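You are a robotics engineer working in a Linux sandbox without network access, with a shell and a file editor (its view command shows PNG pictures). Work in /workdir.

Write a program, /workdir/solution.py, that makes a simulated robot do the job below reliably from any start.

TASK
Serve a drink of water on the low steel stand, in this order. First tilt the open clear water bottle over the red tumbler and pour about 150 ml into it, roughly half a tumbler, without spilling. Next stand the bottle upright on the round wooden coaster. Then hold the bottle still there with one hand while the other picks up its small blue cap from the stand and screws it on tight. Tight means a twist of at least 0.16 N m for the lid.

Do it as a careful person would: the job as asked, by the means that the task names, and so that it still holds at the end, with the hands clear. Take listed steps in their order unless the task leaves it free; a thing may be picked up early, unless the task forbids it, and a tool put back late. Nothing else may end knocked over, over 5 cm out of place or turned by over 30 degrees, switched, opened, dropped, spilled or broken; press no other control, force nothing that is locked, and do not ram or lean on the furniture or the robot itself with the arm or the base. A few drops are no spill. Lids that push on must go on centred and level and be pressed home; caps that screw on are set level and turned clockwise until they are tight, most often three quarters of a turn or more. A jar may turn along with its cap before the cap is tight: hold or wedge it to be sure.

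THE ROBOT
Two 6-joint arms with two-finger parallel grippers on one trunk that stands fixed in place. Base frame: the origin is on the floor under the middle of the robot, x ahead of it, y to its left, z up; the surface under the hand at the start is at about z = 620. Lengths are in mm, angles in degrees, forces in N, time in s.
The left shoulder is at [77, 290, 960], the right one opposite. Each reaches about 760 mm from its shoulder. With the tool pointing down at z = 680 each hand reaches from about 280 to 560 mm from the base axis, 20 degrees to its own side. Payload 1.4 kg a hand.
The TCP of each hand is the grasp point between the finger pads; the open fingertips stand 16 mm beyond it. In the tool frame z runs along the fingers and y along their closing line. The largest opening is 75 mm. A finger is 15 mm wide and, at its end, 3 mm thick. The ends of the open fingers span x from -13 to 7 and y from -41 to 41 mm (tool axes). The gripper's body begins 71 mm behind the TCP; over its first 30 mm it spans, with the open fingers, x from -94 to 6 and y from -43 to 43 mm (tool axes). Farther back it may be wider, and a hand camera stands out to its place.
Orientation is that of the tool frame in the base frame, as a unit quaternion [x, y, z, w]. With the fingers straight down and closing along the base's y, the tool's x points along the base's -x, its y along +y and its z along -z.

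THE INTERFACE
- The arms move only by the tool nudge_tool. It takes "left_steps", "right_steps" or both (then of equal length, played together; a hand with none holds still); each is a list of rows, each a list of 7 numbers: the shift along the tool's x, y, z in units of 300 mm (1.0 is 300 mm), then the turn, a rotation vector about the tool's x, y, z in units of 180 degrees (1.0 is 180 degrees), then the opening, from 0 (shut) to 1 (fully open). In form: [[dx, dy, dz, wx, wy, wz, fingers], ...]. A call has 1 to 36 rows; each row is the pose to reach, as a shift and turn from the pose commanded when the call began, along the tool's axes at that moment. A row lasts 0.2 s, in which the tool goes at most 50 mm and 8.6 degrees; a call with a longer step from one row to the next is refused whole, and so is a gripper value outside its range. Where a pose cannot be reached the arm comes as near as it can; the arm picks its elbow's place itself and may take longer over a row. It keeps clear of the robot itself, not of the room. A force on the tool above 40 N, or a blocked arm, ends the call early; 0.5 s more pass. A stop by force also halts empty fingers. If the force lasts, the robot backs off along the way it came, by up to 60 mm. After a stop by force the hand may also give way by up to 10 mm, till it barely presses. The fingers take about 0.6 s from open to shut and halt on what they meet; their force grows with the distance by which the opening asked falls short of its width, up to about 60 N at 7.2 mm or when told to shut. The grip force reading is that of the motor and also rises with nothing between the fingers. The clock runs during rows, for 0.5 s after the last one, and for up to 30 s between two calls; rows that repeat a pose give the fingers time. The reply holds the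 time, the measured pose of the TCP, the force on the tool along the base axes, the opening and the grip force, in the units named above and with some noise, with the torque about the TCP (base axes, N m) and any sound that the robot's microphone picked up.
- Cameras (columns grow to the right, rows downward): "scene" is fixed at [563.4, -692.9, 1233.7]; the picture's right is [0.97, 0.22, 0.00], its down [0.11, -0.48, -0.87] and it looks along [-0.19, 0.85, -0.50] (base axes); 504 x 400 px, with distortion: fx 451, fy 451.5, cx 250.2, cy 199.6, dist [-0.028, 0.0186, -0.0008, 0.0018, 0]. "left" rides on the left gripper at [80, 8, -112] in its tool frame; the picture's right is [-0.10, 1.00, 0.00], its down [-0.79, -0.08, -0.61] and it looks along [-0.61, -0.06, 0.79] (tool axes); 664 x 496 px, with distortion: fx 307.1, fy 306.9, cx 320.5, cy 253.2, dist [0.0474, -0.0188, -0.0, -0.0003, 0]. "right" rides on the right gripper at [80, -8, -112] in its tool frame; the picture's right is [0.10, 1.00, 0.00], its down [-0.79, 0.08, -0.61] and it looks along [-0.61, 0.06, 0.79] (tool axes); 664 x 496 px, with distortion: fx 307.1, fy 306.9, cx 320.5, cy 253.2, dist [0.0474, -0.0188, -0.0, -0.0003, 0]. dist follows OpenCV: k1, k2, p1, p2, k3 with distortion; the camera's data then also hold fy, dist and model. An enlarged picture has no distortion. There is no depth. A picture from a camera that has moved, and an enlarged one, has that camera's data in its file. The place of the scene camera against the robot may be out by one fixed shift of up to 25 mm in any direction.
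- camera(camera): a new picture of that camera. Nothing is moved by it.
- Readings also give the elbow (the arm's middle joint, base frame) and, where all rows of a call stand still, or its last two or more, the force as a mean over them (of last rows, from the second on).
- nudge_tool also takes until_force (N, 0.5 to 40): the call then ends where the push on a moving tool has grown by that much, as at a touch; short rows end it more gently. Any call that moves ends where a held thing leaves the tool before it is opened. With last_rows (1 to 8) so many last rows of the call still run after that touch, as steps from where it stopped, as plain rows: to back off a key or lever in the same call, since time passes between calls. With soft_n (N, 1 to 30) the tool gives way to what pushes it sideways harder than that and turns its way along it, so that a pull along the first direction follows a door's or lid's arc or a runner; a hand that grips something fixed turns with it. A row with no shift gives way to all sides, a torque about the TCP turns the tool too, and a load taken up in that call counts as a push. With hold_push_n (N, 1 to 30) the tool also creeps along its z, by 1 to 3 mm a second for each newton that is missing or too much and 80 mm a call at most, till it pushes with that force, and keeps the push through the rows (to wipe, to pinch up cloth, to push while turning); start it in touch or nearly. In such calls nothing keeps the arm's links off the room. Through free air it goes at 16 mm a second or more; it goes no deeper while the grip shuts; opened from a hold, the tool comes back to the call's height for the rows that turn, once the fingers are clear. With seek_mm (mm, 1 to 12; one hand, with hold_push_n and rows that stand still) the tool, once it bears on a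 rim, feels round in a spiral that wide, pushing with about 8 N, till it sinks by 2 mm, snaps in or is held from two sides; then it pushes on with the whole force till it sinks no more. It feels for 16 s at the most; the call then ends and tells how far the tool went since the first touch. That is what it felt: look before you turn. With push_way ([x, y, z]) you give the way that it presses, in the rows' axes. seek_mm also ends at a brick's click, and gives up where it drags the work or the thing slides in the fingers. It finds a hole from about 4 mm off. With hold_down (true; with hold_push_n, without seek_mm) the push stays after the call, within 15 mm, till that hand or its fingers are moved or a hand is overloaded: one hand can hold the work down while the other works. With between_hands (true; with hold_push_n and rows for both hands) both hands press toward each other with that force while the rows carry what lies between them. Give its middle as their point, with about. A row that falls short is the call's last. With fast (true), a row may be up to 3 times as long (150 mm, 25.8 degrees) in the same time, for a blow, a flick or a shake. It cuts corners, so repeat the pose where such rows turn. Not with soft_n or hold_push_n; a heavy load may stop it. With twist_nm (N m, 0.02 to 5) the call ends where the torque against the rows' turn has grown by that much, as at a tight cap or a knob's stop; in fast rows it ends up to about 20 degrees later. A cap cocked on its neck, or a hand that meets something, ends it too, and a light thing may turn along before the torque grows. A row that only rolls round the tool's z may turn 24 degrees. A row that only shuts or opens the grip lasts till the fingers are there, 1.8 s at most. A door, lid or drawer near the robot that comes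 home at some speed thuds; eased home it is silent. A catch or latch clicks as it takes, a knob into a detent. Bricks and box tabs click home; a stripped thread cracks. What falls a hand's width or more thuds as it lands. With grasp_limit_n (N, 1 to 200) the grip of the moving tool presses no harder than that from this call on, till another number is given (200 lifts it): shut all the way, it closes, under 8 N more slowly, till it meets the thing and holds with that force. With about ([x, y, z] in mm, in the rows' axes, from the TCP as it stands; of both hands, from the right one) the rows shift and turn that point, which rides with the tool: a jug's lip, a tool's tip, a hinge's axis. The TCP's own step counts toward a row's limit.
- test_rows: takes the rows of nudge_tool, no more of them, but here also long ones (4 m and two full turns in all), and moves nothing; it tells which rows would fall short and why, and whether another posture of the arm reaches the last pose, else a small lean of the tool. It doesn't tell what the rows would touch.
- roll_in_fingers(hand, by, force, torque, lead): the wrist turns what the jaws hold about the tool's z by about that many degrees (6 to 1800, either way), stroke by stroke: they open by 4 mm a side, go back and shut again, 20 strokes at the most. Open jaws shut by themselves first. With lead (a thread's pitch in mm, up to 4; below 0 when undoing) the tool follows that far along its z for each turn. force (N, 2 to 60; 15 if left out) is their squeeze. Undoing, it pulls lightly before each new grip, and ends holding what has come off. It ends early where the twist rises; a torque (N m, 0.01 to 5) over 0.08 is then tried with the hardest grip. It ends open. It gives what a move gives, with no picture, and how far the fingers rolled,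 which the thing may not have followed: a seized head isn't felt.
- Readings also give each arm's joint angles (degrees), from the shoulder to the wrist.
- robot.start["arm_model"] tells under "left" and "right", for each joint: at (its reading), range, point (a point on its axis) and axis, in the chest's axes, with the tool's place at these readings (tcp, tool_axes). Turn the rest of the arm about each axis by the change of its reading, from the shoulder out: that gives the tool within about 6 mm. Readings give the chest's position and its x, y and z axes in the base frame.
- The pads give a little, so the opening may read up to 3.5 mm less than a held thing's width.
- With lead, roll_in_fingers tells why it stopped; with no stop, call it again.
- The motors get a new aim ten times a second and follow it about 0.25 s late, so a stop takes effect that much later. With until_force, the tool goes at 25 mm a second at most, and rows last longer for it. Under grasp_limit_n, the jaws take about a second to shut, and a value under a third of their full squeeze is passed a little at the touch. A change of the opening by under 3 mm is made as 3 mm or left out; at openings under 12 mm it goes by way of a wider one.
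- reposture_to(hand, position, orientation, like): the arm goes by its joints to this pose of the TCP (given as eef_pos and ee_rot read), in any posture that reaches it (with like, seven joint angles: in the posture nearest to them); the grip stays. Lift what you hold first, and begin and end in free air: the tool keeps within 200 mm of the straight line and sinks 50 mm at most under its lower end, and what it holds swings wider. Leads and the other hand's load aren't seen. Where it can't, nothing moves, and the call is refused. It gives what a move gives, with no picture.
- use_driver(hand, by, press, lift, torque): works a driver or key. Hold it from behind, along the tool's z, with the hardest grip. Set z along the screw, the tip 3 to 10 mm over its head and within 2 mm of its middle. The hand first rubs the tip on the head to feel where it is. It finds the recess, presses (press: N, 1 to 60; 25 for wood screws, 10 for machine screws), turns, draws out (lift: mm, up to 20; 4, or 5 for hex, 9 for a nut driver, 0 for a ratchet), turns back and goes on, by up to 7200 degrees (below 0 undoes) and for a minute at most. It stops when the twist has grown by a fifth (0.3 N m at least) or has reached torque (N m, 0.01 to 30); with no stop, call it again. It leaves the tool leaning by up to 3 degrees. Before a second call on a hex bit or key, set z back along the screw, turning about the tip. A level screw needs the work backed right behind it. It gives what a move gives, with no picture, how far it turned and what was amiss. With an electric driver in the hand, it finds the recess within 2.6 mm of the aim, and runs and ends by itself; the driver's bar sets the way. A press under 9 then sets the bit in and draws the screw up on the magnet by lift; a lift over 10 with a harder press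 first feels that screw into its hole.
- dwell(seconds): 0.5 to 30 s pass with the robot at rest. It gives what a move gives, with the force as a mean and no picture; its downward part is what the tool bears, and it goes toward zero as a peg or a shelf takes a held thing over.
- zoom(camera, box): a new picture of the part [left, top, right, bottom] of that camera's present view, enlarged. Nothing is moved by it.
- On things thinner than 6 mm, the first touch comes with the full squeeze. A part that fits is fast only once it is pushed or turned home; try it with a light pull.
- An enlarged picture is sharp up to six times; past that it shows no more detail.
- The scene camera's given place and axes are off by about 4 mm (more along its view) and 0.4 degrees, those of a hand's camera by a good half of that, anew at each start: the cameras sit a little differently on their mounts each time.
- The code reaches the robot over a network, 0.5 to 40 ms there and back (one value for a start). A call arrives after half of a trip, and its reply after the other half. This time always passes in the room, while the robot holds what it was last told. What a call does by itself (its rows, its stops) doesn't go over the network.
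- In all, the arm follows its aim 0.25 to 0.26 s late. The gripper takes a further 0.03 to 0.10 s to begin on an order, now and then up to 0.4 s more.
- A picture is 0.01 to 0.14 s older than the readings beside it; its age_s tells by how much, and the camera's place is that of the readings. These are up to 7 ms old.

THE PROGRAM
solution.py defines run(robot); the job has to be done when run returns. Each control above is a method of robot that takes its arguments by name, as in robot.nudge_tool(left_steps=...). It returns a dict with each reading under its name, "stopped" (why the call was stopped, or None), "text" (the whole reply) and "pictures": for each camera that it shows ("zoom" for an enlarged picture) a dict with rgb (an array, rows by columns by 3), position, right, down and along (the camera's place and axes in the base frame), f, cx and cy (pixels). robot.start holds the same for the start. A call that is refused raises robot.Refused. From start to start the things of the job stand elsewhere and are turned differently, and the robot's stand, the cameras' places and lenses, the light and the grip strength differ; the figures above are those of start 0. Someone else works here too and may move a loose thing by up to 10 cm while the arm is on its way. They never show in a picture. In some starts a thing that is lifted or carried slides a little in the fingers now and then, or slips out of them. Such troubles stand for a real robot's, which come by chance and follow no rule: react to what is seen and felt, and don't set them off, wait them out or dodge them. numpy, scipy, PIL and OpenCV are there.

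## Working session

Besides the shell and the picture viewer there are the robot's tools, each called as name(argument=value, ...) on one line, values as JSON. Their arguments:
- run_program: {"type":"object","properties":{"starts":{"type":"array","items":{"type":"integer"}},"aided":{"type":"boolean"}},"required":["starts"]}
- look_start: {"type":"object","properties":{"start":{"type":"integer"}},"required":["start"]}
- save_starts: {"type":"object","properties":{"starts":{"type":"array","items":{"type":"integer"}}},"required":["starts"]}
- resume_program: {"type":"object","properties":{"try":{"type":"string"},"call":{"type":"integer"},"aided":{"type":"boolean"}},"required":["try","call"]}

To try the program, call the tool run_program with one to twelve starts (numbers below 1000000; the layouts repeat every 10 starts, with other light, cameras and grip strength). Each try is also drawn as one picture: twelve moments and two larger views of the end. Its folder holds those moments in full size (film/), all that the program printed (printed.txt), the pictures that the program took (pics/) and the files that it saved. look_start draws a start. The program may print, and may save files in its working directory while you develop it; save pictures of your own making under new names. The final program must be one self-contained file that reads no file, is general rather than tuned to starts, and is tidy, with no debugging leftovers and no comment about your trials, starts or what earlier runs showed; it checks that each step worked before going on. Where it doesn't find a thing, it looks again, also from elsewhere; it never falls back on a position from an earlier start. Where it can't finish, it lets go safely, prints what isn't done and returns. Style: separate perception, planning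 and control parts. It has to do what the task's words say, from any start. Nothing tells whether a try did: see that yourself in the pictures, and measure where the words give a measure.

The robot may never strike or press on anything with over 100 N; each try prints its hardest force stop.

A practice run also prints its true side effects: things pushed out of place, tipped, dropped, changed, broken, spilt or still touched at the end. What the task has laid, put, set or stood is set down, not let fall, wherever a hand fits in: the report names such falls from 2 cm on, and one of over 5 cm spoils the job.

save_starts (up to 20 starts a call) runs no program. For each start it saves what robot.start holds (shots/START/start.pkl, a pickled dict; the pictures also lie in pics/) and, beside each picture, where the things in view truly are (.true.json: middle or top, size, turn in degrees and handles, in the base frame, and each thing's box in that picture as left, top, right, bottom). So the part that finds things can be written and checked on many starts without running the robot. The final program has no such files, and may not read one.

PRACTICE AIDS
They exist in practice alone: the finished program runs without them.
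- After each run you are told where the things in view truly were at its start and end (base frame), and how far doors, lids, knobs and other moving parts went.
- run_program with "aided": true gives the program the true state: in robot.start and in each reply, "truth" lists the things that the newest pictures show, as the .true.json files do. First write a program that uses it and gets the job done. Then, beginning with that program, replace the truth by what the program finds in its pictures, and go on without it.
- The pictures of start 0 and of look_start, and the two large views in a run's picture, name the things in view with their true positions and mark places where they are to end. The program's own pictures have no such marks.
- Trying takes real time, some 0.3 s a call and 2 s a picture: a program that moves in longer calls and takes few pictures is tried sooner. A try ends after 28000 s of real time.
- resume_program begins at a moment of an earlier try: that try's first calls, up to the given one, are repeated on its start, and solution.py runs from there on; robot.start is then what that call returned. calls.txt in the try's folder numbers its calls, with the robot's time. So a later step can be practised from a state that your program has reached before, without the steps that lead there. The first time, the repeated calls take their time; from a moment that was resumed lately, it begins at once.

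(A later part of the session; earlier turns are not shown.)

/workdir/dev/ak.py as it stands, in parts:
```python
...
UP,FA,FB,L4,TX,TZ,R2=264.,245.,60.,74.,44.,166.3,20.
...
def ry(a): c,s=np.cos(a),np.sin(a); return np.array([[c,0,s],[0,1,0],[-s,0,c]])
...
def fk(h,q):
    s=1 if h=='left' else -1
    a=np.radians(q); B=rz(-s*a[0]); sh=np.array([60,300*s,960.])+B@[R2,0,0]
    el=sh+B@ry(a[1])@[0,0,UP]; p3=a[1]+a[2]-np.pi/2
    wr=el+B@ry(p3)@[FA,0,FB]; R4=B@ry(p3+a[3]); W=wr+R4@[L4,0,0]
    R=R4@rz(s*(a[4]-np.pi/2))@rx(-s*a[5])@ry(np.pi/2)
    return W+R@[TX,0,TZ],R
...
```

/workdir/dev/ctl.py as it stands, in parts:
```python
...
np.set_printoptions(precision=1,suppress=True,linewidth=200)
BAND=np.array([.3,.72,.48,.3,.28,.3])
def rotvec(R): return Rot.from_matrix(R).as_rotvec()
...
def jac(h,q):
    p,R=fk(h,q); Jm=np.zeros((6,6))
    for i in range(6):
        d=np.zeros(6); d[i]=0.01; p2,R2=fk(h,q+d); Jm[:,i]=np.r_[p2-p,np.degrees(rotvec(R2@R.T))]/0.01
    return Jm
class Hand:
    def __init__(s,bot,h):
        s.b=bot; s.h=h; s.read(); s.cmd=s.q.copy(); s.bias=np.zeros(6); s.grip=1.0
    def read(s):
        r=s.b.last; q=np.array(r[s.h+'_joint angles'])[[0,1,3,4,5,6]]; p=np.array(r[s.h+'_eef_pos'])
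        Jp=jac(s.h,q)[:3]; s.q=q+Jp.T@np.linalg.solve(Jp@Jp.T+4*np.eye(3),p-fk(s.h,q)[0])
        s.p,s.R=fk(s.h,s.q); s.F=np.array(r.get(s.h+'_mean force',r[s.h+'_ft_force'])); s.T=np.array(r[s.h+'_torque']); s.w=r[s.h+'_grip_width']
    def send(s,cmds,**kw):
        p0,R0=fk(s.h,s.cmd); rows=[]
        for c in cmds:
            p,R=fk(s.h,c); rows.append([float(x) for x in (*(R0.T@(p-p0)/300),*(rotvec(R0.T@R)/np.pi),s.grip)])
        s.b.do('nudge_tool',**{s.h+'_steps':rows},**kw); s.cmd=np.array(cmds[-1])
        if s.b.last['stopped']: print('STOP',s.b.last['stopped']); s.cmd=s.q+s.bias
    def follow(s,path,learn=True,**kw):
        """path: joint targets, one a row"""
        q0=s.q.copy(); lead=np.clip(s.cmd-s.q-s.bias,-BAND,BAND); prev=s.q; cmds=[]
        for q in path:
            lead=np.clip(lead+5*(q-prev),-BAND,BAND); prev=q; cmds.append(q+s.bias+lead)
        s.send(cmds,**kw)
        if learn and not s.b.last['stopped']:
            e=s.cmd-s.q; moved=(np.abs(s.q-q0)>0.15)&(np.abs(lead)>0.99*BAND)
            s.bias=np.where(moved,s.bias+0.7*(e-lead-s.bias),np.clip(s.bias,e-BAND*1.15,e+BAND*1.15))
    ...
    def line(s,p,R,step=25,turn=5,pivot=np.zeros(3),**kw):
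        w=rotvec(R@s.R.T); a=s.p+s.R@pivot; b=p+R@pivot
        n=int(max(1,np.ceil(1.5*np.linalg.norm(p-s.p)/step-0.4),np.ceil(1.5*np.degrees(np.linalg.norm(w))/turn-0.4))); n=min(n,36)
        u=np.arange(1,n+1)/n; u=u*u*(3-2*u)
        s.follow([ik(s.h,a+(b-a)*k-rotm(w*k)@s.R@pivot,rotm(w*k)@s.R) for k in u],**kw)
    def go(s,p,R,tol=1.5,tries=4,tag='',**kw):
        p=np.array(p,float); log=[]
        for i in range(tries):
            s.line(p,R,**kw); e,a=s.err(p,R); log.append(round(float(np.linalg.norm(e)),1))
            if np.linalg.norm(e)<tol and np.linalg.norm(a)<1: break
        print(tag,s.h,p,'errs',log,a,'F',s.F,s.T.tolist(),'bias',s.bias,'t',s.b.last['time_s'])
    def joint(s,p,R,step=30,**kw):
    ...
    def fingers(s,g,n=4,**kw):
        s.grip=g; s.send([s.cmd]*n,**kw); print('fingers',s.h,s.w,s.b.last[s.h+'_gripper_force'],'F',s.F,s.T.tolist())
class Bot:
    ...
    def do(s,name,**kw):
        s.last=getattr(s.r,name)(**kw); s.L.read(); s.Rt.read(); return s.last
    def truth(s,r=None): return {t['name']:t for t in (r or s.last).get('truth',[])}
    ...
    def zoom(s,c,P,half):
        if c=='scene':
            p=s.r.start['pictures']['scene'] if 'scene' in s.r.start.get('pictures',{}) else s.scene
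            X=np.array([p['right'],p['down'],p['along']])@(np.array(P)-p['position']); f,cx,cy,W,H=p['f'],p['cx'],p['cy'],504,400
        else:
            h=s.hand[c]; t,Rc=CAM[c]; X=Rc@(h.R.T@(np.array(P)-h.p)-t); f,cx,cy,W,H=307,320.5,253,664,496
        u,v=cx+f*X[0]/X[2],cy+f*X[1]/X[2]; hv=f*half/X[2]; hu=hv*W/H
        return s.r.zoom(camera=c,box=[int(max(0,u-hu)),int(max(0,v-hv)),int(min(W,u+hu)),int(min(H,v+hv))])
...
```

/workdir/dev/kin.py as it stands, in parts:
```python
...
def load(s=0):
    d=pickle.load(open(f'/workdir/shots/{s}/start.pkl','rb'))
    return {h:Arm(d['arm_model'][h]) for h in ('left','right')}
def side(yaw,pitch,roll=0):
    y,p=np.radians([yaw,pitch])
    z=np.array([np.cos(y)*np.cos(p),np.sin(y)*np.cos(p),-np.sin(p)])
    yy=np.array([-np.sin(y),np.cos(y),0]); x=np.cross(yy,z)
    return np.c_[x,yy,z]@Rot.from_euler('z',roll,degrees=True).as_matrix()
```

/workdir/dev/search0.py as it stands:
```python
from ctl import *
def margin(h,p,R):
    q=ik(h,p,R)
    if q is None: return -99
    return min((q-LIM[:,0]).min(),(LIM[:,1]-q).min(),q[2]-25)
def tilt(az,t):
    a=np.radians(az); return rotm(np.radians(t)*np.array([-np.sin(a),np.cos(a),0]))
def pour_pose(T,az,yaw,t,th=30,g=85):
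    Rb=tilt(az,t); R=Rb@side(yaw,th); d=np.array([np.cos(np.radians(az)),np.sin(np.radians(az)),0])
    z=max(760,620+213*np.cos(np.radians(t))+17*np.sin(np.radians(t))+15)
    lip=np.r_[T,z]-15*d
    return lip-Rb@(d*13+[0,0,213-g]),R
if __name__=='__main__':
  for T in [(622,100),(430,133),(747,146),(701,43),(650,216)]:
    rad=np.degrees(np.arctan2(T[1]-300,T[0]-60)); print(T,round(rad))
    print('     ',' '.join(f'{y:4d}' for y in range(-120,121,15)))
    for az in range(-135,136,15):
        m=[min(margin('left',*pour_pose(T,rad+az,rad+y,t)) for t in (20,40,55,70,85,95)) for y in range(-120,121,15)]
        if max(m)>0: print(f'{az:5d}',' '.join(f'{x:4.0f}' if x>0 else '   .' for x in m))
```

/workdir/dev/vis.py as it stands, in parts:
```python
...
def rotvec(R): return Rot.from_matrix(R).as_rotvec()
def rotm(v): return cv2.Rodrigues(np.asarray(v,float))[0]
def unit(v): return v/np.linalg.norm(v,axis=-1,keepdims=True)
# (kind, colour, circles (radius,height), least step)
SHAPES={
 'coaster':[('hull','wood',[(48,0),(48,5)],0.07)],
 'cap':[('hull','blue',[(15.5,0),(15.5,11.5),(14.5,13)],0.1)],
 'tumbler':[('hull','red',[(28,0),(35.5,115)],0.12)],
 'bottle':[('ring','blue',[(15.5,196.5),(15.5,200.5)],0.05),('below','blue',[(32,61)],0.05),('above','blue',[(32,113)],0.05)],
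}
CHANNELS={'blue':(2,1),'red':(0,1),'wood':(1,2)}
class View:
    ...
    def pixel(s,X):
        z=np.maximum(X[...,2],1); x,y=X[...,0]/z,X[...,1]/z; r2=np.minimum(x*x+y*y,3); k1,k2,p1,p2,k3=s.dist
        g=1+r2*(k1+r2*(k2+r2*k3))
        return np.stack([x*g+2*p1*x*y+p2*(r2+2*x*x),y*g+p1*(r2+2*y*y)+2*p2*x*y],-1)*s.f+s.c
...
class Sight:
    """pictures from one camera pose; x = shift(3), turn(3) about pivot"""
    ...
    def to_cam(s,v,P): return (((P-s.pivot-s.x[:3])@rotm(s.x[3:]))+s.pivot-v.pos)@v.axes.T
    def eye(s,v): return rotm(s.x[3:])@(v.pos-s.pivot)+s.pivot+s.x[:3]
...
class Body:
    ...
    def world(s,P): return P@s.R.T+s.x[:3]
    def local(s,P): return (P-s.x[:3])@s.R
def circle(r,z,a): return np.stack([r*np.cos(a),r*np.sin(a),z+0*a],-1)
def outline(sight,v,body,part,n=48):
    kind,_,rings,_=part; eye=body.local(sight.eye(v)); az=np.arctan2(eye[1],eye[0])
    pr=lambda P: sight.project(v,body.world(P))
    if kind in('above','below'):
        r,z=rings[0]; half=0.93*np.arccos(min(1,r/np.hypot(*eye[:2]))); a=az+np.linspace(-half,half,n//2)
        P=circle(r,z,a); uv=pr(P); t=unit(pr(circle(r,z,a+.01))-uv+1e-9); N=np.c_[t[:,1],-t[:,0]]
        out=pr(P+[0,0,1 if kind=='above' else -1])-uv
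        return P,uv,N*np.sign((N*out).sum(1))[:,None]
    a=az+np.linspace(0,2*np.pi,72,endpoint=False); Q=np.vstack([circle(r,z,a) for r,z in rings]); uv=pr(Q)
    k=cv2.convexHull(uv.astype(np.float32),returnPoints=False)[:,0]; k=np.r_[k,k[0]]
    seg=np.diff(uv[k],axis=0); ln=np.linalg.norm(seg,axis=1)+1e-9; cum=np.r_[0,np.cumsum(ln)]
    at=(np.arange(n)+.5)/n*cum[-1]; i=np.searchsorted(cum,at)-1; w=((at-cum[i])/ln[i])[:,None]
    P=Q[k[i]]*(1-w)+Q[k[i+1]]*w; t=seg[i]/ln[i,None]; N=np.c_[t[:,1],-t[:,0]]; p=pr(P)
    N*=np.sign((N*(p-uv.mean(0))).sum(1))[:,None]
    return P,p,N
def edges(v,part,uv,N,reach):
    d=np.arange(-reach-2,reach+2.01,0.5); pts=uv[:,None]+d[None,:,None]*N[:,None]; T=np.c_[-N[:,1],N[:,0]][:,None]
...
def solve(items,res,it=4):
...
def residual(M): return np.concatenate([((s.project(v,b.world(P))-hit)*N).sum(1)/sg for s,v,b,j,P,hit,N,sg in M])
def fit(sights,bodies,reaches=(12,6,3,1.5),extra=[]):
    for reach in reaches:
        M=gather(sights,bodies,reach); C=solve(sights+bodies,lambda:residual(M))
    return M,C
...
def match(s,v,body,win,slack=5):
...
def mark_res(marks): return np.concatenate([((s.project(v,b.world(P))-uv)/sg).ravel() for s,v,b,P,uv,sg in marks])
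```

View /tmp/m.png

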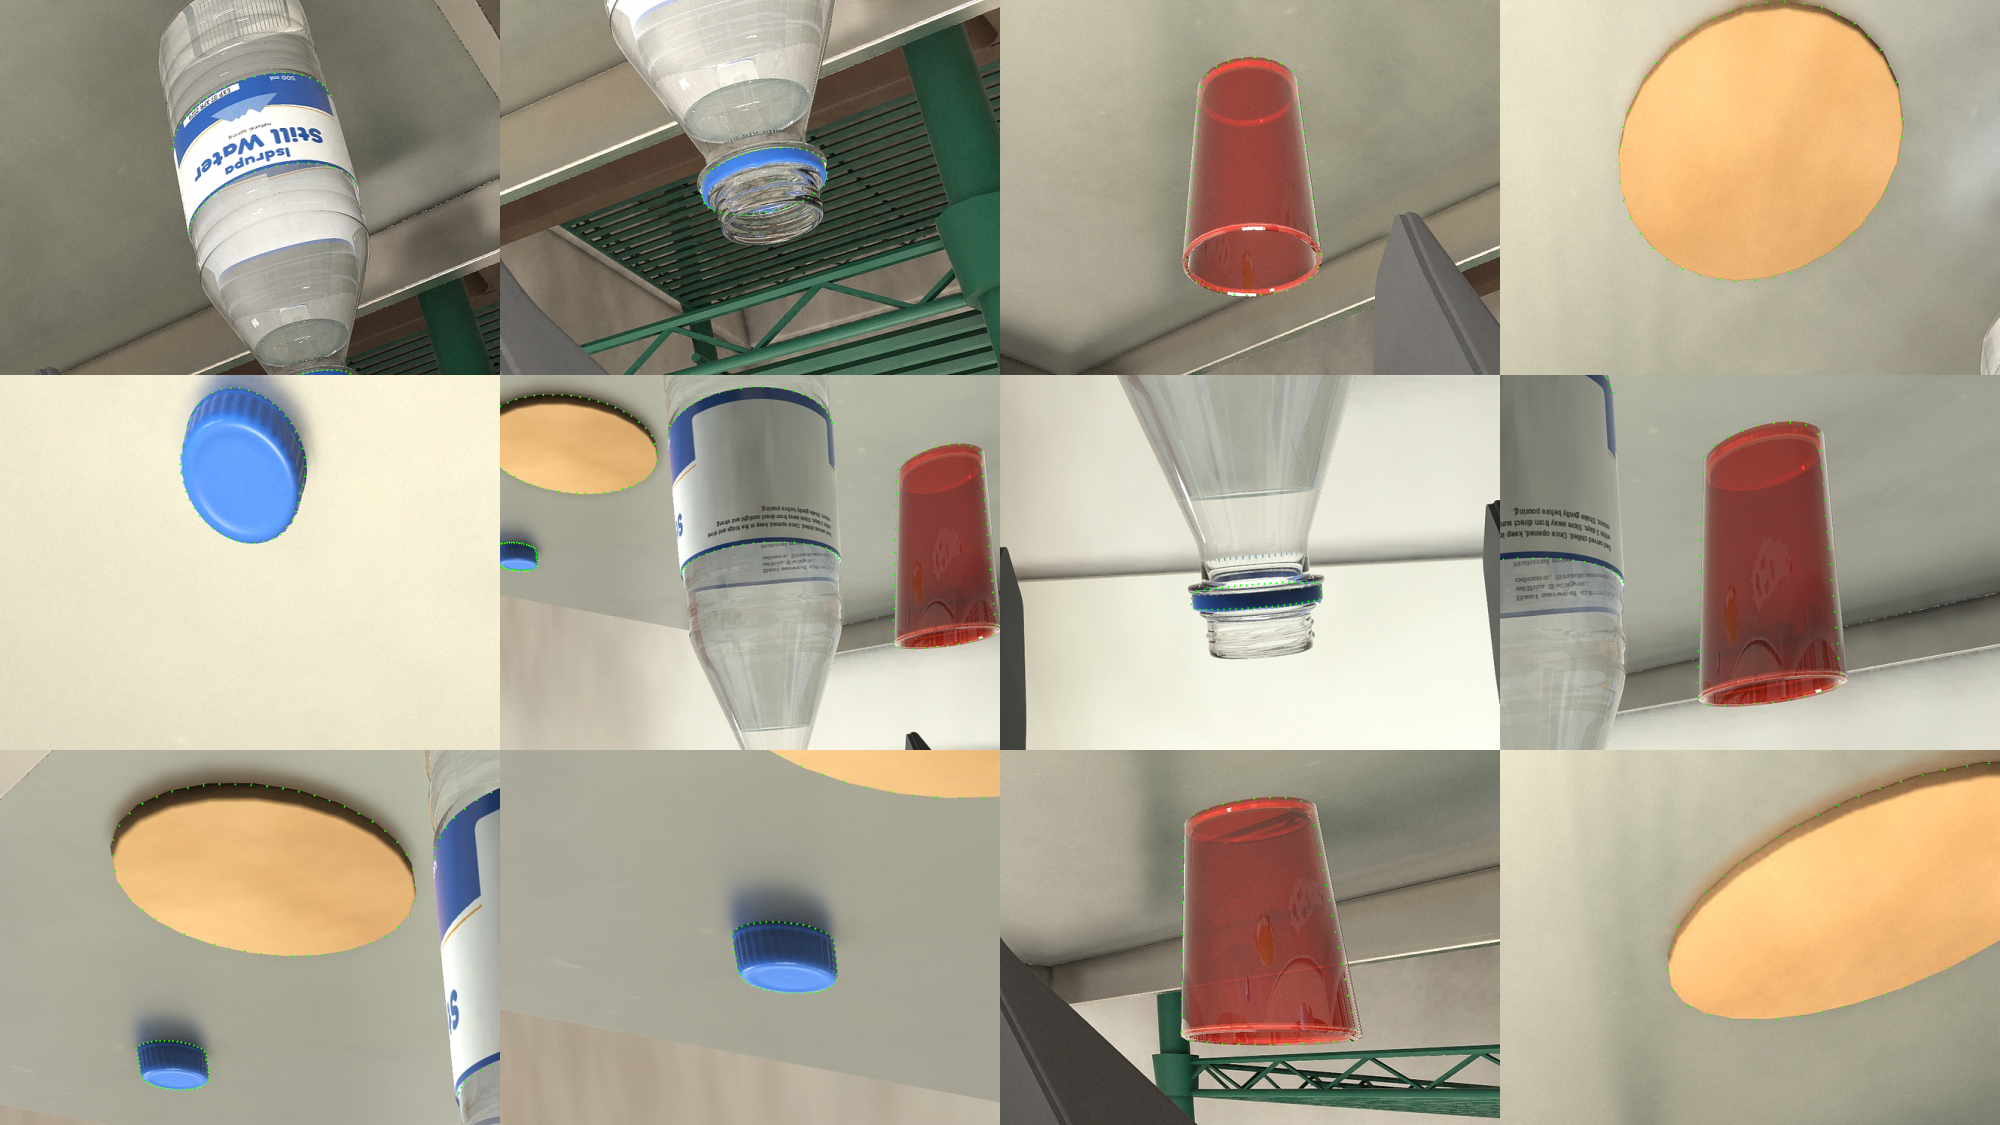

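```bash
cd /workdir/dev; python3 - <<'EOF'
s=open('vis.py').read()
a=s.index("SHAPES={"); b=s.index("CHANNELS")
s=s[:a]+"""SHAPES={
 'coaster':[('hull','wood',[(47.6,0),(47.7,4.5)],0.06)],
 'cap':[('hull','blue',[(15.5,0),(15.25,11),(14.25,12.5)],0.08)],
 'tumbler':[('hull','red',[(27.8,-0.5),(35.4,114.5)],0.12)],
 'bottle':[('ring','blue',[(15.6,196.2),(15.7,200)],0.05),('below','blue',[(32.3,62.2)],0.05),('above','blue',[(32.2,111.1)],0.05)],
}
"""+s[b:]
s=s.replace("""    return P,p,N
def edges""","""    if kind=='ring':
        t=unit(eye[:2]); keep=(P[:,:2]@t>0)|(np.abs(P[:,:2]@[t[1],-t[0]])>13.5); return P[keep],p[keep],N[keep]
    return P,p,N
def edges""")
open('vis.py','w').write(s)
EOF
cat > exp.py <<'EOF'
from ctl import *
from vis import *
from search0 import tilt
import pickle
NM={'water bottle':'bottle','tumbler':'tumbler','coaster':'coaster','lid':'cap'}
AIM={'bottle':[(85,45),(200,25)],'tumbler':[(57,70)],'coaster':[(2,55)],'cap':[(6,25)]}
class Exp(Bot):
    def __init__(s,robot):
        super().__init__(robot); s.pos={NM[n]:np.r_[t['centre'][:2],620.] for n,t in s.truth().items()}
        for H in s.hand.values(): H.te=np.zeros(3); H.Re=np.eye(3)
    def true(s,H): return H.p+H.te,H.R@H.Re
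    def want(s,H,p,R): return np.array(p)-H.te,R@H.Re.T
    def zoomon(s,H,S,P,half):
        v=S.views[0]; X=S.to_cam(v,P); u=v.pixel(X); hv=max(307*half/X[2],41.5); hu=hv*664/496
        if X[2]<30 or not(0<u[0]<664 and 0<u[1]<400) or hv>200: return None
        u=np.clip(u,[hu,hv],[664-hu,496-hv])
        S.views.append(View(s.r.zoom(camera=H.h,box=[int(u[0]-hu),int(u[1]-hv),int(u[0]+hu),int(u[1]+hv)])['pictures']['zoom'])); return S.views[-1]
    def look(s,H,names,zoom=(),free=()):
        r=s.r.camera(camera=H.h); v=View(r['pictures'][H.h])
        S=Sight([v],H.p,np.r_[H.te,rotvec(H.R@H.Re@H.R.T)],sig=(6,6,6,.04,.04,.04))
        B=[Body(n,s.pos[n],sig=(.5,.5,.1,.001,.001)) for n in names if n in s.pos]+list(free)
        for win in (45,20):
            ms=[match(S,v,b,win) for b in B]; marks=[m for sc,mm in ms if sc>0.25 for m in mm]
            solve([S]+B,lambda:mark_res(marks)/10); solve([S]+B,lambda:mark_res(marks))
        for b in B:
            if b.name in zoom:
                for z,half in AIM[b.name]: s.zoomon(H,S,b.world(np.array([0,0,z])),half)
        M,C=fit([S],B,(6,3,1.5)); H.te=S.x[:3].copy(); H.Re=H.R.T@rotm(S.x[3:])@H.R
        print('look',H.h,np.array([m[0] for m in ms])*100,'te',H.te,'re',np.degrees(rotvec(H.Re)),'med %.2f'%np.median(abs(residual(M))))
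        return S,B,M
    def held(s,H,name,foot,R0,sig=(3,3,15,.08,.08)):
        """pose in the tool frame"""
        v=View(s.r.camera(camera=H.h)['pictures'][H.h]); v.pos=H.R.T@(v.pos-H.p); v.axes=v.axes@H.R
        S=Sight([v],np.zeros(3),sig=[1e-3]*3+[1e-6]*3); b=Body(name,foot,sig,R0)
        sc,marks=match(S,v,b,70,slack=4); solve([b],lambda:mark_res(marks)/10); M,C=fit([S],[b],(6,3,1.5))
        g=b.local(np.zeros(3)); print('held',name,'%.2f'%sc,'tcp in thing',g,'lean',np.degrees(b.x[3:]),[len(m[4]) for m in M],'med %.2f'%np.median(abs(residual(M))))
        return b
    def bt(s,n='water bottle'):
        t=s.truth().get(n); return {k:v for k,v in t.items() if k not in('name','size')} if t else None
EOF
cat > ../solution.py <<'EOF'
import sys; sys.path.insert(0,'/workdir/dev')
from exp import *
def run(robot):
    b=Exp(robot); L,Rt=b.L,b.Rt; B=b.pos['bottle']; U=b.pos['tumbler']; N=list(NM.values())
    yaw=np.degrees(np.arctan2(B[1]-300,B[0]-60))
    R=side(yaw,28); G=B+[0,0,92]-side(yaw,0)[:,2]*3
    Rt.joint([470,-190,860],side(62,45),tries=1); b.look(Rt,N,N)
    L.joint(G-R[:,2]*85+[0,0,60],side(yaw,38),tries=1); b.look(L,N,N)
    L.go(*b.want(L,G-R[:,2]*60,side(yaw,32))); b.look(L,N,['bottle'])
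    L.go(*b.want(L,G-R[:,2]*25,R)); b.look(L,N)
    L.go(*b.want(L,G,R),tries=2); print(b.bt())
    p,Rr=b.true(L); foot,R0=Rr.T@(B-p),Rr.T@side(yaw,90)@ry(np.pi)
    b.held(L,'bottle',foot,R0)
    L.fingers(0,n=6,grasp_limit_n=60); print(b.bt()); b.held(L,'bottle',foot,R0)
    log=[]
    def rec(): log.append((L.q.copy(),L.cmd.copy(),L.F.copy(),L.T.copy()))
    q0=L.q.copy(); p0,R1=L.p.copy(),L.R.copy()
    dq=-(jac('left',q0)[:3].T@[0,0,-5.2])*1e-3*57.3/np.array([80,80,80,20,20,10])*57.3; print(dq)
    for k in (0.5,0.5):
        L.bias=L.bias+dq*k; L.line(p0+[0,0,1],R1,learn=False); print(L.p-p0,L.F,b.bt()); rec()
    for z in (10,25,50,90,60,90,60,90):
        L.line(p0+[0,0,z],R1); print(z,L.p-p0,L.F,L.bias,L.w,b.bt()); b.do('dwell',seconds=1); rec()
    b.held(L,'bottle',foot,R0)
    pickle.dump(log,open('log.pkl','wb'))
EOF
```

```text
(no output)
```

run_program(starts=[10], aided=true)

```text
start 10: the program ran to its end; ended at 43 s after 51 calls; force stops 0; side effects: water bottle is still touched; picture: runs/010_start10/film.png
truly, at the start (base frame, mm): water bottle middle [407.0, 92.0, 726.0], turned -17.0 degrees; tumbler middle [622.0, 100.0, 678.0], turned -149.0 degrees; coaster middle [440.0, -56.0, 622.0], turned -19.0 degrees; lid middle [500.0, -220.0, 626.0], turned 0.0 degrees
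truly, at the end (base frame, mm): water bottle middle [408.0, 89.0, 820.0], turned -17.0 degrees; tumbler middle [622.0, 100.0, 678.0], turned -149.0 degrees; coaster middle [440.0, -56.0, 622.0], turned -19.0 degrees; lid middle [500.0, -220.0, 626.0], turned 0.0 degrees
 70.7  83.6 100.   99. ] te [-2.1  5.5 -5. ] re [1.  0.7 0.2] med 0.79
 left [387.6  99.4 728.7] errs [4.2, 4.4, 3.0, 3.8] [ 0.3  0.4 -0.2] F [1.2 0.8 0.2] [0.03, 0.09, -0.02] bias [-0.1 -0.2 -0.2 -0.3 -0.2  0.1] t 17.9
look left [ 59.3  87.9 100.   97.2] te [-2.3  7.4 -6. ] re [1.  1.  0.2] med 0.34
 left [406.7  86.2 718. ] errs [3.6, 2.5] [-0.1  0.4 -0. ] F [ 0.5  0.4 -1.1] [-0.05, -0.12, -0.01] bias [-0.1 -0.2 -0.1  0.2  0.3  0. ] t 19.8
{'centre': [408.0, 92.0, 727.0], 'yaw': -17.0, 'tilt': 0, 'foot_top_z': [620.0, 833.0]}
held bottle 0.58 tcp in thing [-5.3 -0.8 90. ] lean [-0.1  0.6] [24, 19] med 0.15
fingers left 58.8 60.3 F [0.3 0.1 0.2] [0.04, -0.05, -0.05]
{'centre': [408.0, 92.0, 727.0], 'yaw': -17.0, 'tilt': 1, 'foot_top_z': [620.0, 834.0]}
held bottle 0.46 tcp in thing [-6.5  0.4 89.7] lean [-0.2  1.1] [18, 14] med 0.21
[-0.  -1.4 -0.6 -2.9  0.  -0. ]
[-0.2  0.4  1. ] [ 3.1 -0.5 -3.6] {'centre': [408.0, 92.0, 727.0], 'yaw': -17.0, 'tilt': 1, 'foot_top_z': [620.0, 834.0]}
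[0.4 1.  1.1] [-0.1  0.6 -3.3] {'centre': [408.0, 92.0, 727.0], 'yaw': -17.0, 'tilt': 1, 'foot_top_z': [620.0, 834.0]}
10 [-4.7  3.3  2.6] [ -1.    0.4 -11.1] [-0.1 -1.5 -0.7 -4.7  0.4  0. ] 58.8 {'centre': [403.0, 95.0, 728.0], 'yaw': -17.0, 'tilt': 4, 'foot_top_z': [619.0, 836.0]}
25 [-1.8  1.4 24.5] [ 1.8 -0.7 -9.1] [-0.1 -1.  -0.8 -5.5  0.4  0.1] 58.8 {'centre': [405.0, 93.0, 750.0], 'yaw': -17.0, 'tilt': 2, 'foot_top_z': [642.0, 857.0]}
50 [-0.3  0.5 48.7] [ 1.6 -1.2 -9.4] [-0.1 -1.3 -0.8 -5.2  0.4 -0. ] 58.8 {'centre': [407.0, 92.0, 774.0], 'yaw': -17.0, 'tilt': 1, 'foot_top_z': [667.0, 881.0]}
90 [-1.   0.7 89.3] [ 2.9 -0.6 -9.6] [-0.1 -1.3 -1.  -5.3  0.4 -0. ] 58.8 {'centre': [406.0, 92.0, 815.0], 'yaw': -17.0, 'tilt': 1, 'foot_top_z': [707.0, 922.0]}
60 [-1.8  1.7 55.6] [-1.6  2.1  0.3] [-0.1 -1.6 -0.9 -5.6  0.1 -0. ] 58.8 {'centre': [405.0, 93.0, 781.0], 'yaw': -17.0, 'tilt': 2, 'foot_top_z': [674.0, 889.0]}
90 [ 0.5 -0.9 93. ] [ 1.5 -1.5 -9.4] [-0.1 -1.3 -1.  -5.4  0.4 -0. ] 58.8 {'centre': [407.0, 90.0, 818.0], 'yaw': -17.0, 'tilt': 1, 'foot_top_z': [711.0, 926.0]}
60 [-1.2  2.5 55.8] [-2.1  1.5  0. ] [-0.2 -1.6 -1.  -5.7 -0.  -0. ] 58.8 {'centre': [405.0, 94.0, 781.0], 'yaw': -16.0, 'tilt': 2, 'foot_top_z': [674.0, 889.0]}
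90 [ 2.6 -1.  94.4] [ 1.9 -2.  -8.6] [-0.2 -1.3 -0.9 -5.5  0.3 -0. ] 58.8 {'centre': [408.0, 89.0, 820.0], 'yaw': -17.0, 'tilt': 1, 'foot_top_z': [713.0, 927.0]}
held bottle 0.45 tcp in thing [-6.4 -0.1 89.8] lean [-0.4  0.9] [19, 16] med 0.19
```

```bash
cd /workdir; head -14 $(ls -d runs/* | tail -1)/printed.txt | cut -c1-180
```

```text
 right [ 470. -190.  860.] errs [1.7] [-0.   0.1  0. ] F [ 3.4 -0.8 -1.3] [-0.03, -0.05, 0.01] bias [ 0.  -0.2 -0.1 -0.  -0.1  0. ] t 5.2
look right [79.1 78.6 46.9  0. ] te [ 1.5  1.9 -0.1] re [ 0.2 -0.9 -0.7] med 0.48
 left [340.1 132.1 811.9] errs [4.3] [0.2 0.3 0.4] F [-2.6  1.   2. ] [0.07, 0.12, -0.05] bias [-0.1 -0.4 -0.1  0.1  0.1  0.1] t 10.0
look left [ 84.6  79.4 100.   99.7] te [-4.3  4.8 -3.8] re [1.3 0.8 0.1] med 0.43
 left [363.3 116.  744. ] errs [3.6, 3.7, 4.4, 5.4] [ 0.2  0.8 -0.2] F [ 2.  -1.9  4.2] [0.06, 0.06, -0.04] bias [-0.1 -0.3 -0.2  0.1 -0.2 -0. ] t 14.3
look left [ 70.7  83.6 100.   99. ] te [-2.1  5.5 -5. ] re [1.  0.7 0.2] med 0.79
 left [387.6  99.4 728.7] errs [4.2, 4.4, 3.0, 3.8] [ 0.3  0.4 -0.2] F [1.2 0.8 0.2] [0.03, 0.09, -0.02] bias [-0.1 -0.2 -0.2 -0.3 -0.2  0.1] t 17.9
look left [ 59.3  87.9 100.   97.2] te [-2.3  7.4 -6. ] re [1.  1.  0.2] med 0.34
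 left [406.7  86.2 718. ] errs [3.6, 2.5] [-0.1  0.4 -0. ] F [ 0.5  0.4 -1.1] [-0.05, -0.12, -0.01] bias [-0.1 -0.2 -0.1  0.2  0.3  0. ] t 19.8
{'centre': [408.0, 92.0, 727.0], 'yaw': -17.0, 'tilt': 0, 'foot_top_z': [620.0, 833.0]}
held bottle 0.58 tcp in thing [-5.3 -0.8 90. ] lean [-0.1  0.6] [24, 19] med 0.15
fingers left 58.8 60.3 F [0.3 0.1 0.2] [0.04, -0.05, -0.05]
{'centre': [408.0, 92.0, 727.0], 'yaw': -17.0, 'tilt': 1, 'foot_top_z': [620.0, 834.0]}
held bottle 0.46 tcp in thing [-6.5  0.4 89.7] lean [-0.2  1.1] [18, 14] med 0.21
```

```bash
cd /workdir; cat > solution.py <<'EOF'
import sys; sys.path.insert(0,'/workdir/dev')
from exp import *
def run(robot):
    b=Bot(robot); out=[]
    for H,p,R in [(b.L,[340,150,900],side(-28,40)),(b.L,[640,130,900],side(-15,25)),(b.Rt,[480,-60,900],side(40,40))]:
        H.joint(p,R,tries=1); q=H.q.copy(); log=[]
        seq=list(np.arange(0,1.5,.3))+list(np.arange(1.5,-1.5,-.15))+list(np.arange(-1.5,1.5,.15))
        for d in seq:
            H.send([q+d]); log.append(np.r_[d,H.q-q,H.F,H.T])
        out.append((H.h,q,np.array(log)))
    pickle.dump(out,open('log.pkl','wb'))
EOF
```

```text
(no output)
```

run_program(starts=[10,3])

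```text
start 10: the program ran to its end; ended at 112 s after 141 calls; force stops 0; side effects: none; picture: runs/011_start10/film.png
truly, at the start (base frame, mm): water bottle middle [407.0, 92.0, 726.0], turned -17.0 degrees; tumbler middle [622.0, 100.0, 678.0], turned -149.0 degrees; coaster middle [440.0, -56.0, 622.0], turned -19.0 degrees; lid middle [500.0, -220.0, 626.0], turned 0.0 degrees
truly, at the end (base frame, mm): water bottle middle [407.0, 92.0, 726.0], turned -17.0 degrees; tumbler middle [622.0, 100.0, 678.0], turned -149.0 degrees; coaster middle [440.0, -56.0, 622.0], turned -19.0 degrees; lid middle [500.0, -220.0, 626.0], turned 0.0 degrees
 left [340. 150. 900.] errs [1.2] [ 0.2 -0.   0.3] F [ 2.5 -1.2 -0.2] [-0.02, 0.01, 0.0] bias [-0.   0.1  0.  -0.1  0.   0. ] t 4.1
 left [640. 130. 900.] errs [4.8] [0.4 0.5 0. ] F [ 5.3 -1.6  1. ] [0.03, 0.14, -0.08] bias [ 0.1 -0.1  0.  -0.5  0.   0.1] t 41.5
 right [480. -60. 900.] errs [0.9] [-0.1  0.2  0. ] F [ 0.1 -0.2 -0.2] [0.04, 0.09, -0.03] bias [ 0.   0.1 -0.  -0.3  0.1 -0. ] t 79.6

start 3: the program ran to its end; ended at 114 s after 141 calls; force stops 0; side effects: none; picture: runs/011_start3/film.png
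truly, at the start (base frame, mm): water bottle middle [516.0, 154.0, 726.0], turned 179.0 degrees; tumbler middle [701.0, 43.0, 678.0], turned 167.0 degrees; coaster middle [422.0, -67.0, 622.0], turned -86.0 degrees; lid middle [609.0, -120.0, 626.0], turned 0.0 degrees
truly, at the end (base frame, mm): water bottle middle [516.0, 154.0, 726.0], turned 179.0 degrees; tumbler middle [701.0, 43.0, 678.0], turned 167.0 degrees; coaster middle [422.0, -67.0, 622.0], turned -86.0 degrees; lid middle [609.0, -120.0, 626.0], turned 0.0 degrees
 left [340. 150. 900.] errs [2.9] [-0.   0.3  0.4] F [-1.9 -0.5  1.5] [0.02, -0.02, -0.04] bias [ 0.2  0.1 -0.2 -0.1  0.3  0. ] t 4.1
 left [640. 130. 900.] errs [0.9] [-0.2  0.  -0.1] F [ 3.8 -1.1 -1.2] [0.04, -0.04, 0.03] bias [ 0.1 -0.1  0.2 -0.1  0.2  0.1] t 41.9
 right [480. -60. 900.] errs [2.6] [ 0.4 -0.1 -0. ] F [1.2 0.1 1.6] [-0.08, 0.11, 0.05] bias [ 0.1  0.1 -0.3 -0.1 -0.  -0.2] t 79.6
```

```bash
cd /workdir; python3 -c "import matplotlib; print(matplotlib.__version__)"; python3 - <<'EOF'
import pickle,glob,numpy as np,cv2
from PIL import Image
W=np.full((6*200,6*260,3),255,np.uint8); r=0
for d in sorted(glob.glob('runs/011_*')):
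    for h,q,log in pickle.load(open(d+'/log.pkl','rb')):
        for j in range(6):
            pts=np.c_[j*260+130+log[:,0]*70,r*200+100-log[:,1+j]*60].astype(np.int32)
            cv2.line(W,(j*260+130-105,r*200+190),(j*260+130+105,r*200+10),(200,200,200)); cv2.polylines(W,[pts],False,(0,0,200),1)
            for p in pts: cv2.circle(W,tuple(int(x) for x in p),2,(200,0,0),-1)
            dn=(log[:,0]-log[:,1+j])[16:26].mean(); up=(log[:,0]-log[:,1+j])[36:].mean()
            cv2.putText(W,f'{q[j]:.0f} b{(up-dn)/2:.2f} c{(up+dn)/2:.2f}',(j*260+5,r*200+20),0,.5,(0,0,0))
        r+=1
Image.fromarray(W).save('/tmp/m.png')
EOF
```

```text
Traceback (most recent call last):
  File "<string>", line 1, in <module>
    import matplotlib; print(matplotlib.__version__)
    ^^^^^^^^^^^^^^^^^
ModuleNotFoundError: No module named 'matplotlib'
```

View /tmp/m.png

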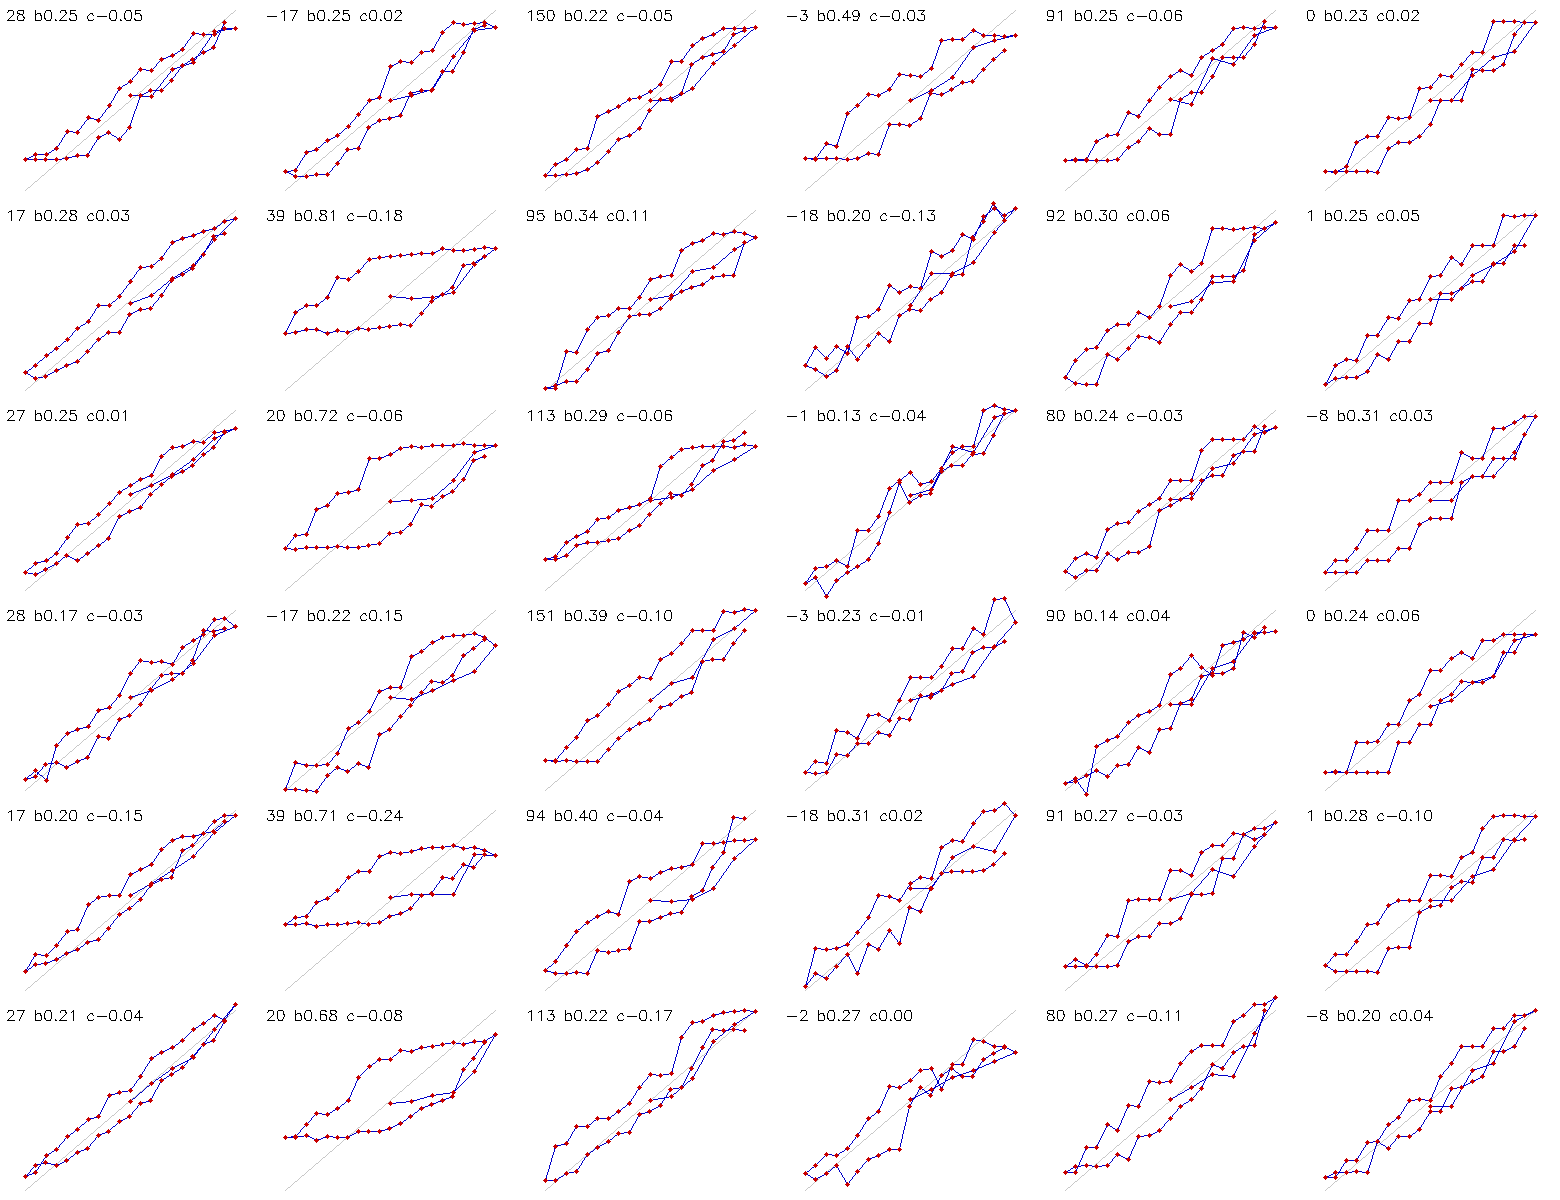

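```bash
cd /workdir/dev; python3 - <<'EOF'
s=open('ctl.py').read()
s=s.replace("BAND=np.array([.3,.72,.48,.3,.28,.3])","""KP=np.array([80,80,80,10,10,10.])
def band(q):
    a=np.radians(q); p3=a[1]+a[2]-np.pi/2; el=UP*np.sin(a[1]); wr=el+FA*np.cos(p3)+FB*np.sin(p3)+L4*np.cos(p3+a[3])
    return np.array([.2,np.clip(.13+.001*(el+wr),.2,.75),.28,.2,.2,.2])""")
s=s.replace("s.bias=np.zeros(6); s.grip=1.0","s.bias=np.zeros(6); s.grip=1.0; s.load=0; s.com=np.zeros(3)")
s=s.replace("s.cmd=s.q+s.bias\n","s.cmd=s.q.copy()\n")
a=s.index("    def follow"); b=s.index("    def err")
s=s[:a]+'''    def sag(s,q):
        if not s.load: return np.zeros(6)
        Jm=jac(s.h,q); R=fk(s.h,q)[1]; F=np.array([0,0,s.load])
        return np.degrees((np.degrees(Jm[:3].T@F)+Jm[3:].T@np.cross(R@s.com,F))*1e-3/KP)
    def follow(s,path,learn=True,**kw):
        """path: joint targets, one a row"""
        q0=s.q.copy(); Bd=band(s.q); lead=np.clip(s.cmd-s.q-s.bias-s.sag(s.q),-Bd,Bd); prev=s.q; cmds=[]
        for q in path:
            Bd=band(q); lead=np.clip(lead+4*(q-prev),-Bd,Bd); prev=q; cmds.append(q+s.bias+lead+s.sag(q))
        s.send(cmds,**kw)
        if learn and not s.b.last['stopped']:
            e=s.cmd-s.q-s.sag(s.q); moved=(np.abs(s.q-q0)>0.15)&(np.abs(lead)>0.99*Bd)
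            s.bias=np.where(moved,s.bias+0.6*(e-lead-s.bias),np.clip(s.bias,e-Bd*1.1,e+Bd*1.1))
'''+s[b:]
s=s.replace("print(tag,s.h,p,'errs',log,a,'F',s.F,s.T.tolist(),'bias',s.bias,'t',s.b.last['time_s'])","print(tag,s.h,'errs',log,'bias',s.bias,'t',s.b.last['time_s'])")
open('ctl.py','w').write(s)
EOF
cat > ../solution.py <<'EOF'
import sys; sys.path.insert(0,'/workdir/dev')
from exp import *
def run(robot):
    b=Exp(robot); L,Rt=b.L,b.Rt; B=b.pos['bottle']; U=b.pos['tumbler']; N=list(NM.values())
    yaw=np.degrees(np.arctan2(B[1]-300,B[0]-60))
    R=side(yaw,28); G=B+[0,0,92]-side(yaw,0)[:,2]*3
    Rt.joint([520,-150,830],side(65,42),tries=1); SR,_,_=b.look(Rt,N,['tumbler'])
    L.joint(G-R[:,2]*85+[0,0,60],side(yaw,38),tries=1); b.look(L,N,N)
    L.go(*b.want(L,G-R[:,2]*60,side(yaw,32))); b.look(L,N,['bottle'])
    L.go(*b.want(L,G-R[:,2]*25,R)); b.look(L,N)
    L.go(*b.want(L,G,R),tries=2)
    p,Rr=b.true(L); foot,R0=Rr.T@(B-p),Rr.T@side(yaw,90)@ry(np.pi)
    L.fingers(0,n=6,grasp_limit_n=60); hb=b.held(L,'bottle',foot,R0)
    p0,R1=L.p.copy(),L.R.copy(); L.com=hb.world(np.array([0,0,88.]))
    for k in (2.5,5):
        L.load=k; L.line(p0+[0,0,1],R1,learn=False)
    L.go(p0+[0,0,20],R1,step=8,tries=1); print(b.bt())
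    L.go(p0+[0,0,60],R1,step=15,tries=1); print(b.bt()); hb=b.held(L,'bottle',foot,R0)
    rad=np.degrees(np.arctan2(U[1]-300,U[0]-60)); az=rad-75; spin=rad-25
    d=np.array([np.cos(np.radians(az)),np.sin(np.radians(az)),0])
    def pose(t):
        Rb=tilt(az,t); Rw=Rb@side(spin,90)@ry(np.pi)
        z=max(762,620+213*np.cos(np.radians(t))+17*np.sin(np.radians(t))+22)
        lip=np.r_[U[:2],z]-d*np.interp(t,[0,45,90],[60,17,15]); ft=lip-Rb@(d*13+[0,0,213])
        Rh=Rw@hb.R.T; return b.want(L,ft-Rh@hb.x[:3],Rh)
    L.go(*pose(0),step=20,tries=1); print(b.bt())
    for t in (15,30,40): L.go(*pose(t),step=15,tries=1); print(t,b.bt())
    for t in (45,50,55,60,64,68,72,75,78):
        L.line(*pose(t),step=6,turn=1.2); b.zoomon(Rt,SR,U+[0,0,100],115); print(t,b.bt(),b.bt('tumbler'),b.last['text'].count('sound'))
        b.do('dwell',seconds=2); b.zoomon(Rt,SR,U+[0,0,60],75)
    robot.camera(camera='left'); robot.camera(camera='right'); robot.camera(camera='scene')
    for t in (70,60,45,30,15,0): L.line(*pose(t),step=15)
    print(b.bt()); b.zoomon(Rt,SR,U+[0,0,60],75); hb=b.held(L,'bottle',foot,R0)
EOF
```

```text
(no output)
```

run_program(starts=[10], aided=true)

```text
start 10: the program ran to its end; ended at 78 s after 79 calls; force stops 0; side effects: water bottle is still touched; picture: runs/012_start10/film.png
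truly, at the start (base frame, mm): water bottle middle [407.0, 92.0, 726.0], turned -17.0 degrees; tumbler middle [622.0, 100.0, 678.0], turned -149.0 degrees; coaster middle [440.0, -56.0, 622.0], turned -19.0 degrees; lid middle [500.0, -220.0, 626.0], turned 0.0 degrees
truly, at the end (base frame, mm): water bottle middle [622.0, 173.0, 747.0], turned -30.0 degrees; tumbler middle [627.0, 101.0, 678.0], turned -158.0 degrees; coaster middle [440.0, -56.0, 622.0], turned -19.0 degrees; lid middle [500.0, -220.0, 626.0], turned 0.0 degrees
[-5.7 -0.5 90.1] lean [-0.4  1.4] [19, 16] med 0.25
 left errs [2.3] bias [-0.  -0.1 -0.3  0.8 -0.4  0. ] t 26.7
{'centre': [623.0, 172.0, 750.0], 'yaw': -31.0, 'tilt': 2, 'foot_top_z': [643.0, 858.0]}
 left errs [4.3] bias [ 0.1 -0.3 -0.3  0.8 -0.1  0.1] t 28.2
15 {'centre': [623.0, 188.0, 748.0], 'yaw': -31.0, 'tilt': 13, 'foot_top_z': [635.0, 862.0]}
 left errs [2.5] bias [ 0.1 -0.4 -0.3  0.7  0.1 -0.1] t 29.8
30 {'centre': [624.0, 197.0, 747.0], 'yaw': -29.0, 'tilt': 28, 'foot_top_z': [632.0, 861.0]}
 left errs [5.0] bias [ 0.1 -0.1 -0.3  0.5  0.2  0.1] t 30.9
40 {'centre': [628.0, 201.0, 749.0], 'yaw': -27.0, 'tilt': 38, 'foot_top_z': [638.0, 859.0]}
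45 {'centre': [626.0, 201.0, 740.0], 'yaw': -25.0, 'tilt': 43, 'foot_top_z': [633.0, 847.0]} {'centre': [627.0, 101.0, 678.0], 'yaw': -158.0, 'tilt': 0, 'foot_top_z': [620.0, 735.0]} 0
50 {'centre': [627.0, 205.0, 734.0], 'yaw': -24.0, 'tilt': 48, 'foot_top_z': [631.0, 838.0]} {'centre': [627.0, 101.0, 678.0], 'yaw': -158.0, 'tilt': 0, 'foot_top_z': [620.0, 735.0]} 0
55 {'centre': [630.0, 204.0, 733.0], 'yaw': -23.0, 'tilt': 52, 'foot_top_z': [634.0, 832.0]} {'centre': [627.0, 101.0, 678.0], 'yaw': -158.0, 'tilt': 0, 'foot_top_z': [620.0, 735.0]} 0
60 {'centre': [631.0, 199.0, 728.0], 'yaw': -23.0, 'tilt': 57, 'foot_top_z': [634.0, 822.0]} {'centre': [627.0, 101.0, 678.0], 'yaw': -158.0, 'tilt': 0, 'foot_top_z': [620.0, 735.0]} 0
64 {'centre': [631.0, 201.0, 729.0], 'yaw': -22.0, 'tilt': 60, 'foot_top_z': [639.0, 820.0]} {'centre': [627.0, 101.0, 678.0], 'yaw': -158.0, 'tilt': 0, 'foot_top_z': [620.0, 735.0]} 0
68 {'centre': [630.0, 229.0, 735.0], 'yaw': -16.0, 'tilt': 68, 'foot_top_z': [655.0, 815.0]} {'centre': [627.0, 101.0, 678.0], 'yaw': -158.0, 'tilt': 0, 'foot_top_z': [620.0, 735.0]} 0
72 {'centre': [626.0, 231.0, 737.0], 'yaw': -14.0, 'tilt': 71, 'foot_top_z': [662.0, 811.0]} {'centre': [627.0, 101.0, 678.0], 'yaw': -158.0, 'tilt': 0, 'foot_top_z': [620.0, 735.0]} 0
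75 {'centre': [626.0, 226.0, 740.0], 'yaw': -14.0, 'tilt': 73, 'foot_top_z': [668.0, 812.0]} {'centre': [627.0, 101.0, 678.0], 'yaw': -158.0, 'tilt': 0, 'foot_top_z': [620.0, 735.0]} 0
78 {'centre': [629.0, 222.0, 750.0], 'yaw': -13.0, 'tilt': 76, 'foot_top_z': [683.0, 817.0]} {'centre': [627.0, 101.0, 678.0], 'yaw': -158.0, 'tilt': 0, 'foot_top_z': [620.0, 735.0]} 0
{'centre': [622.0, 173.0, 747.0], 'yaw': -30.0, 'tilt': 1, 'foot_top_z': [640.0, 855.0]}
held bottle 0.44 tcp in thing [-5.6 -0.  90.1] lean [-0.4  1.9] [21, 16] med 0.22
```

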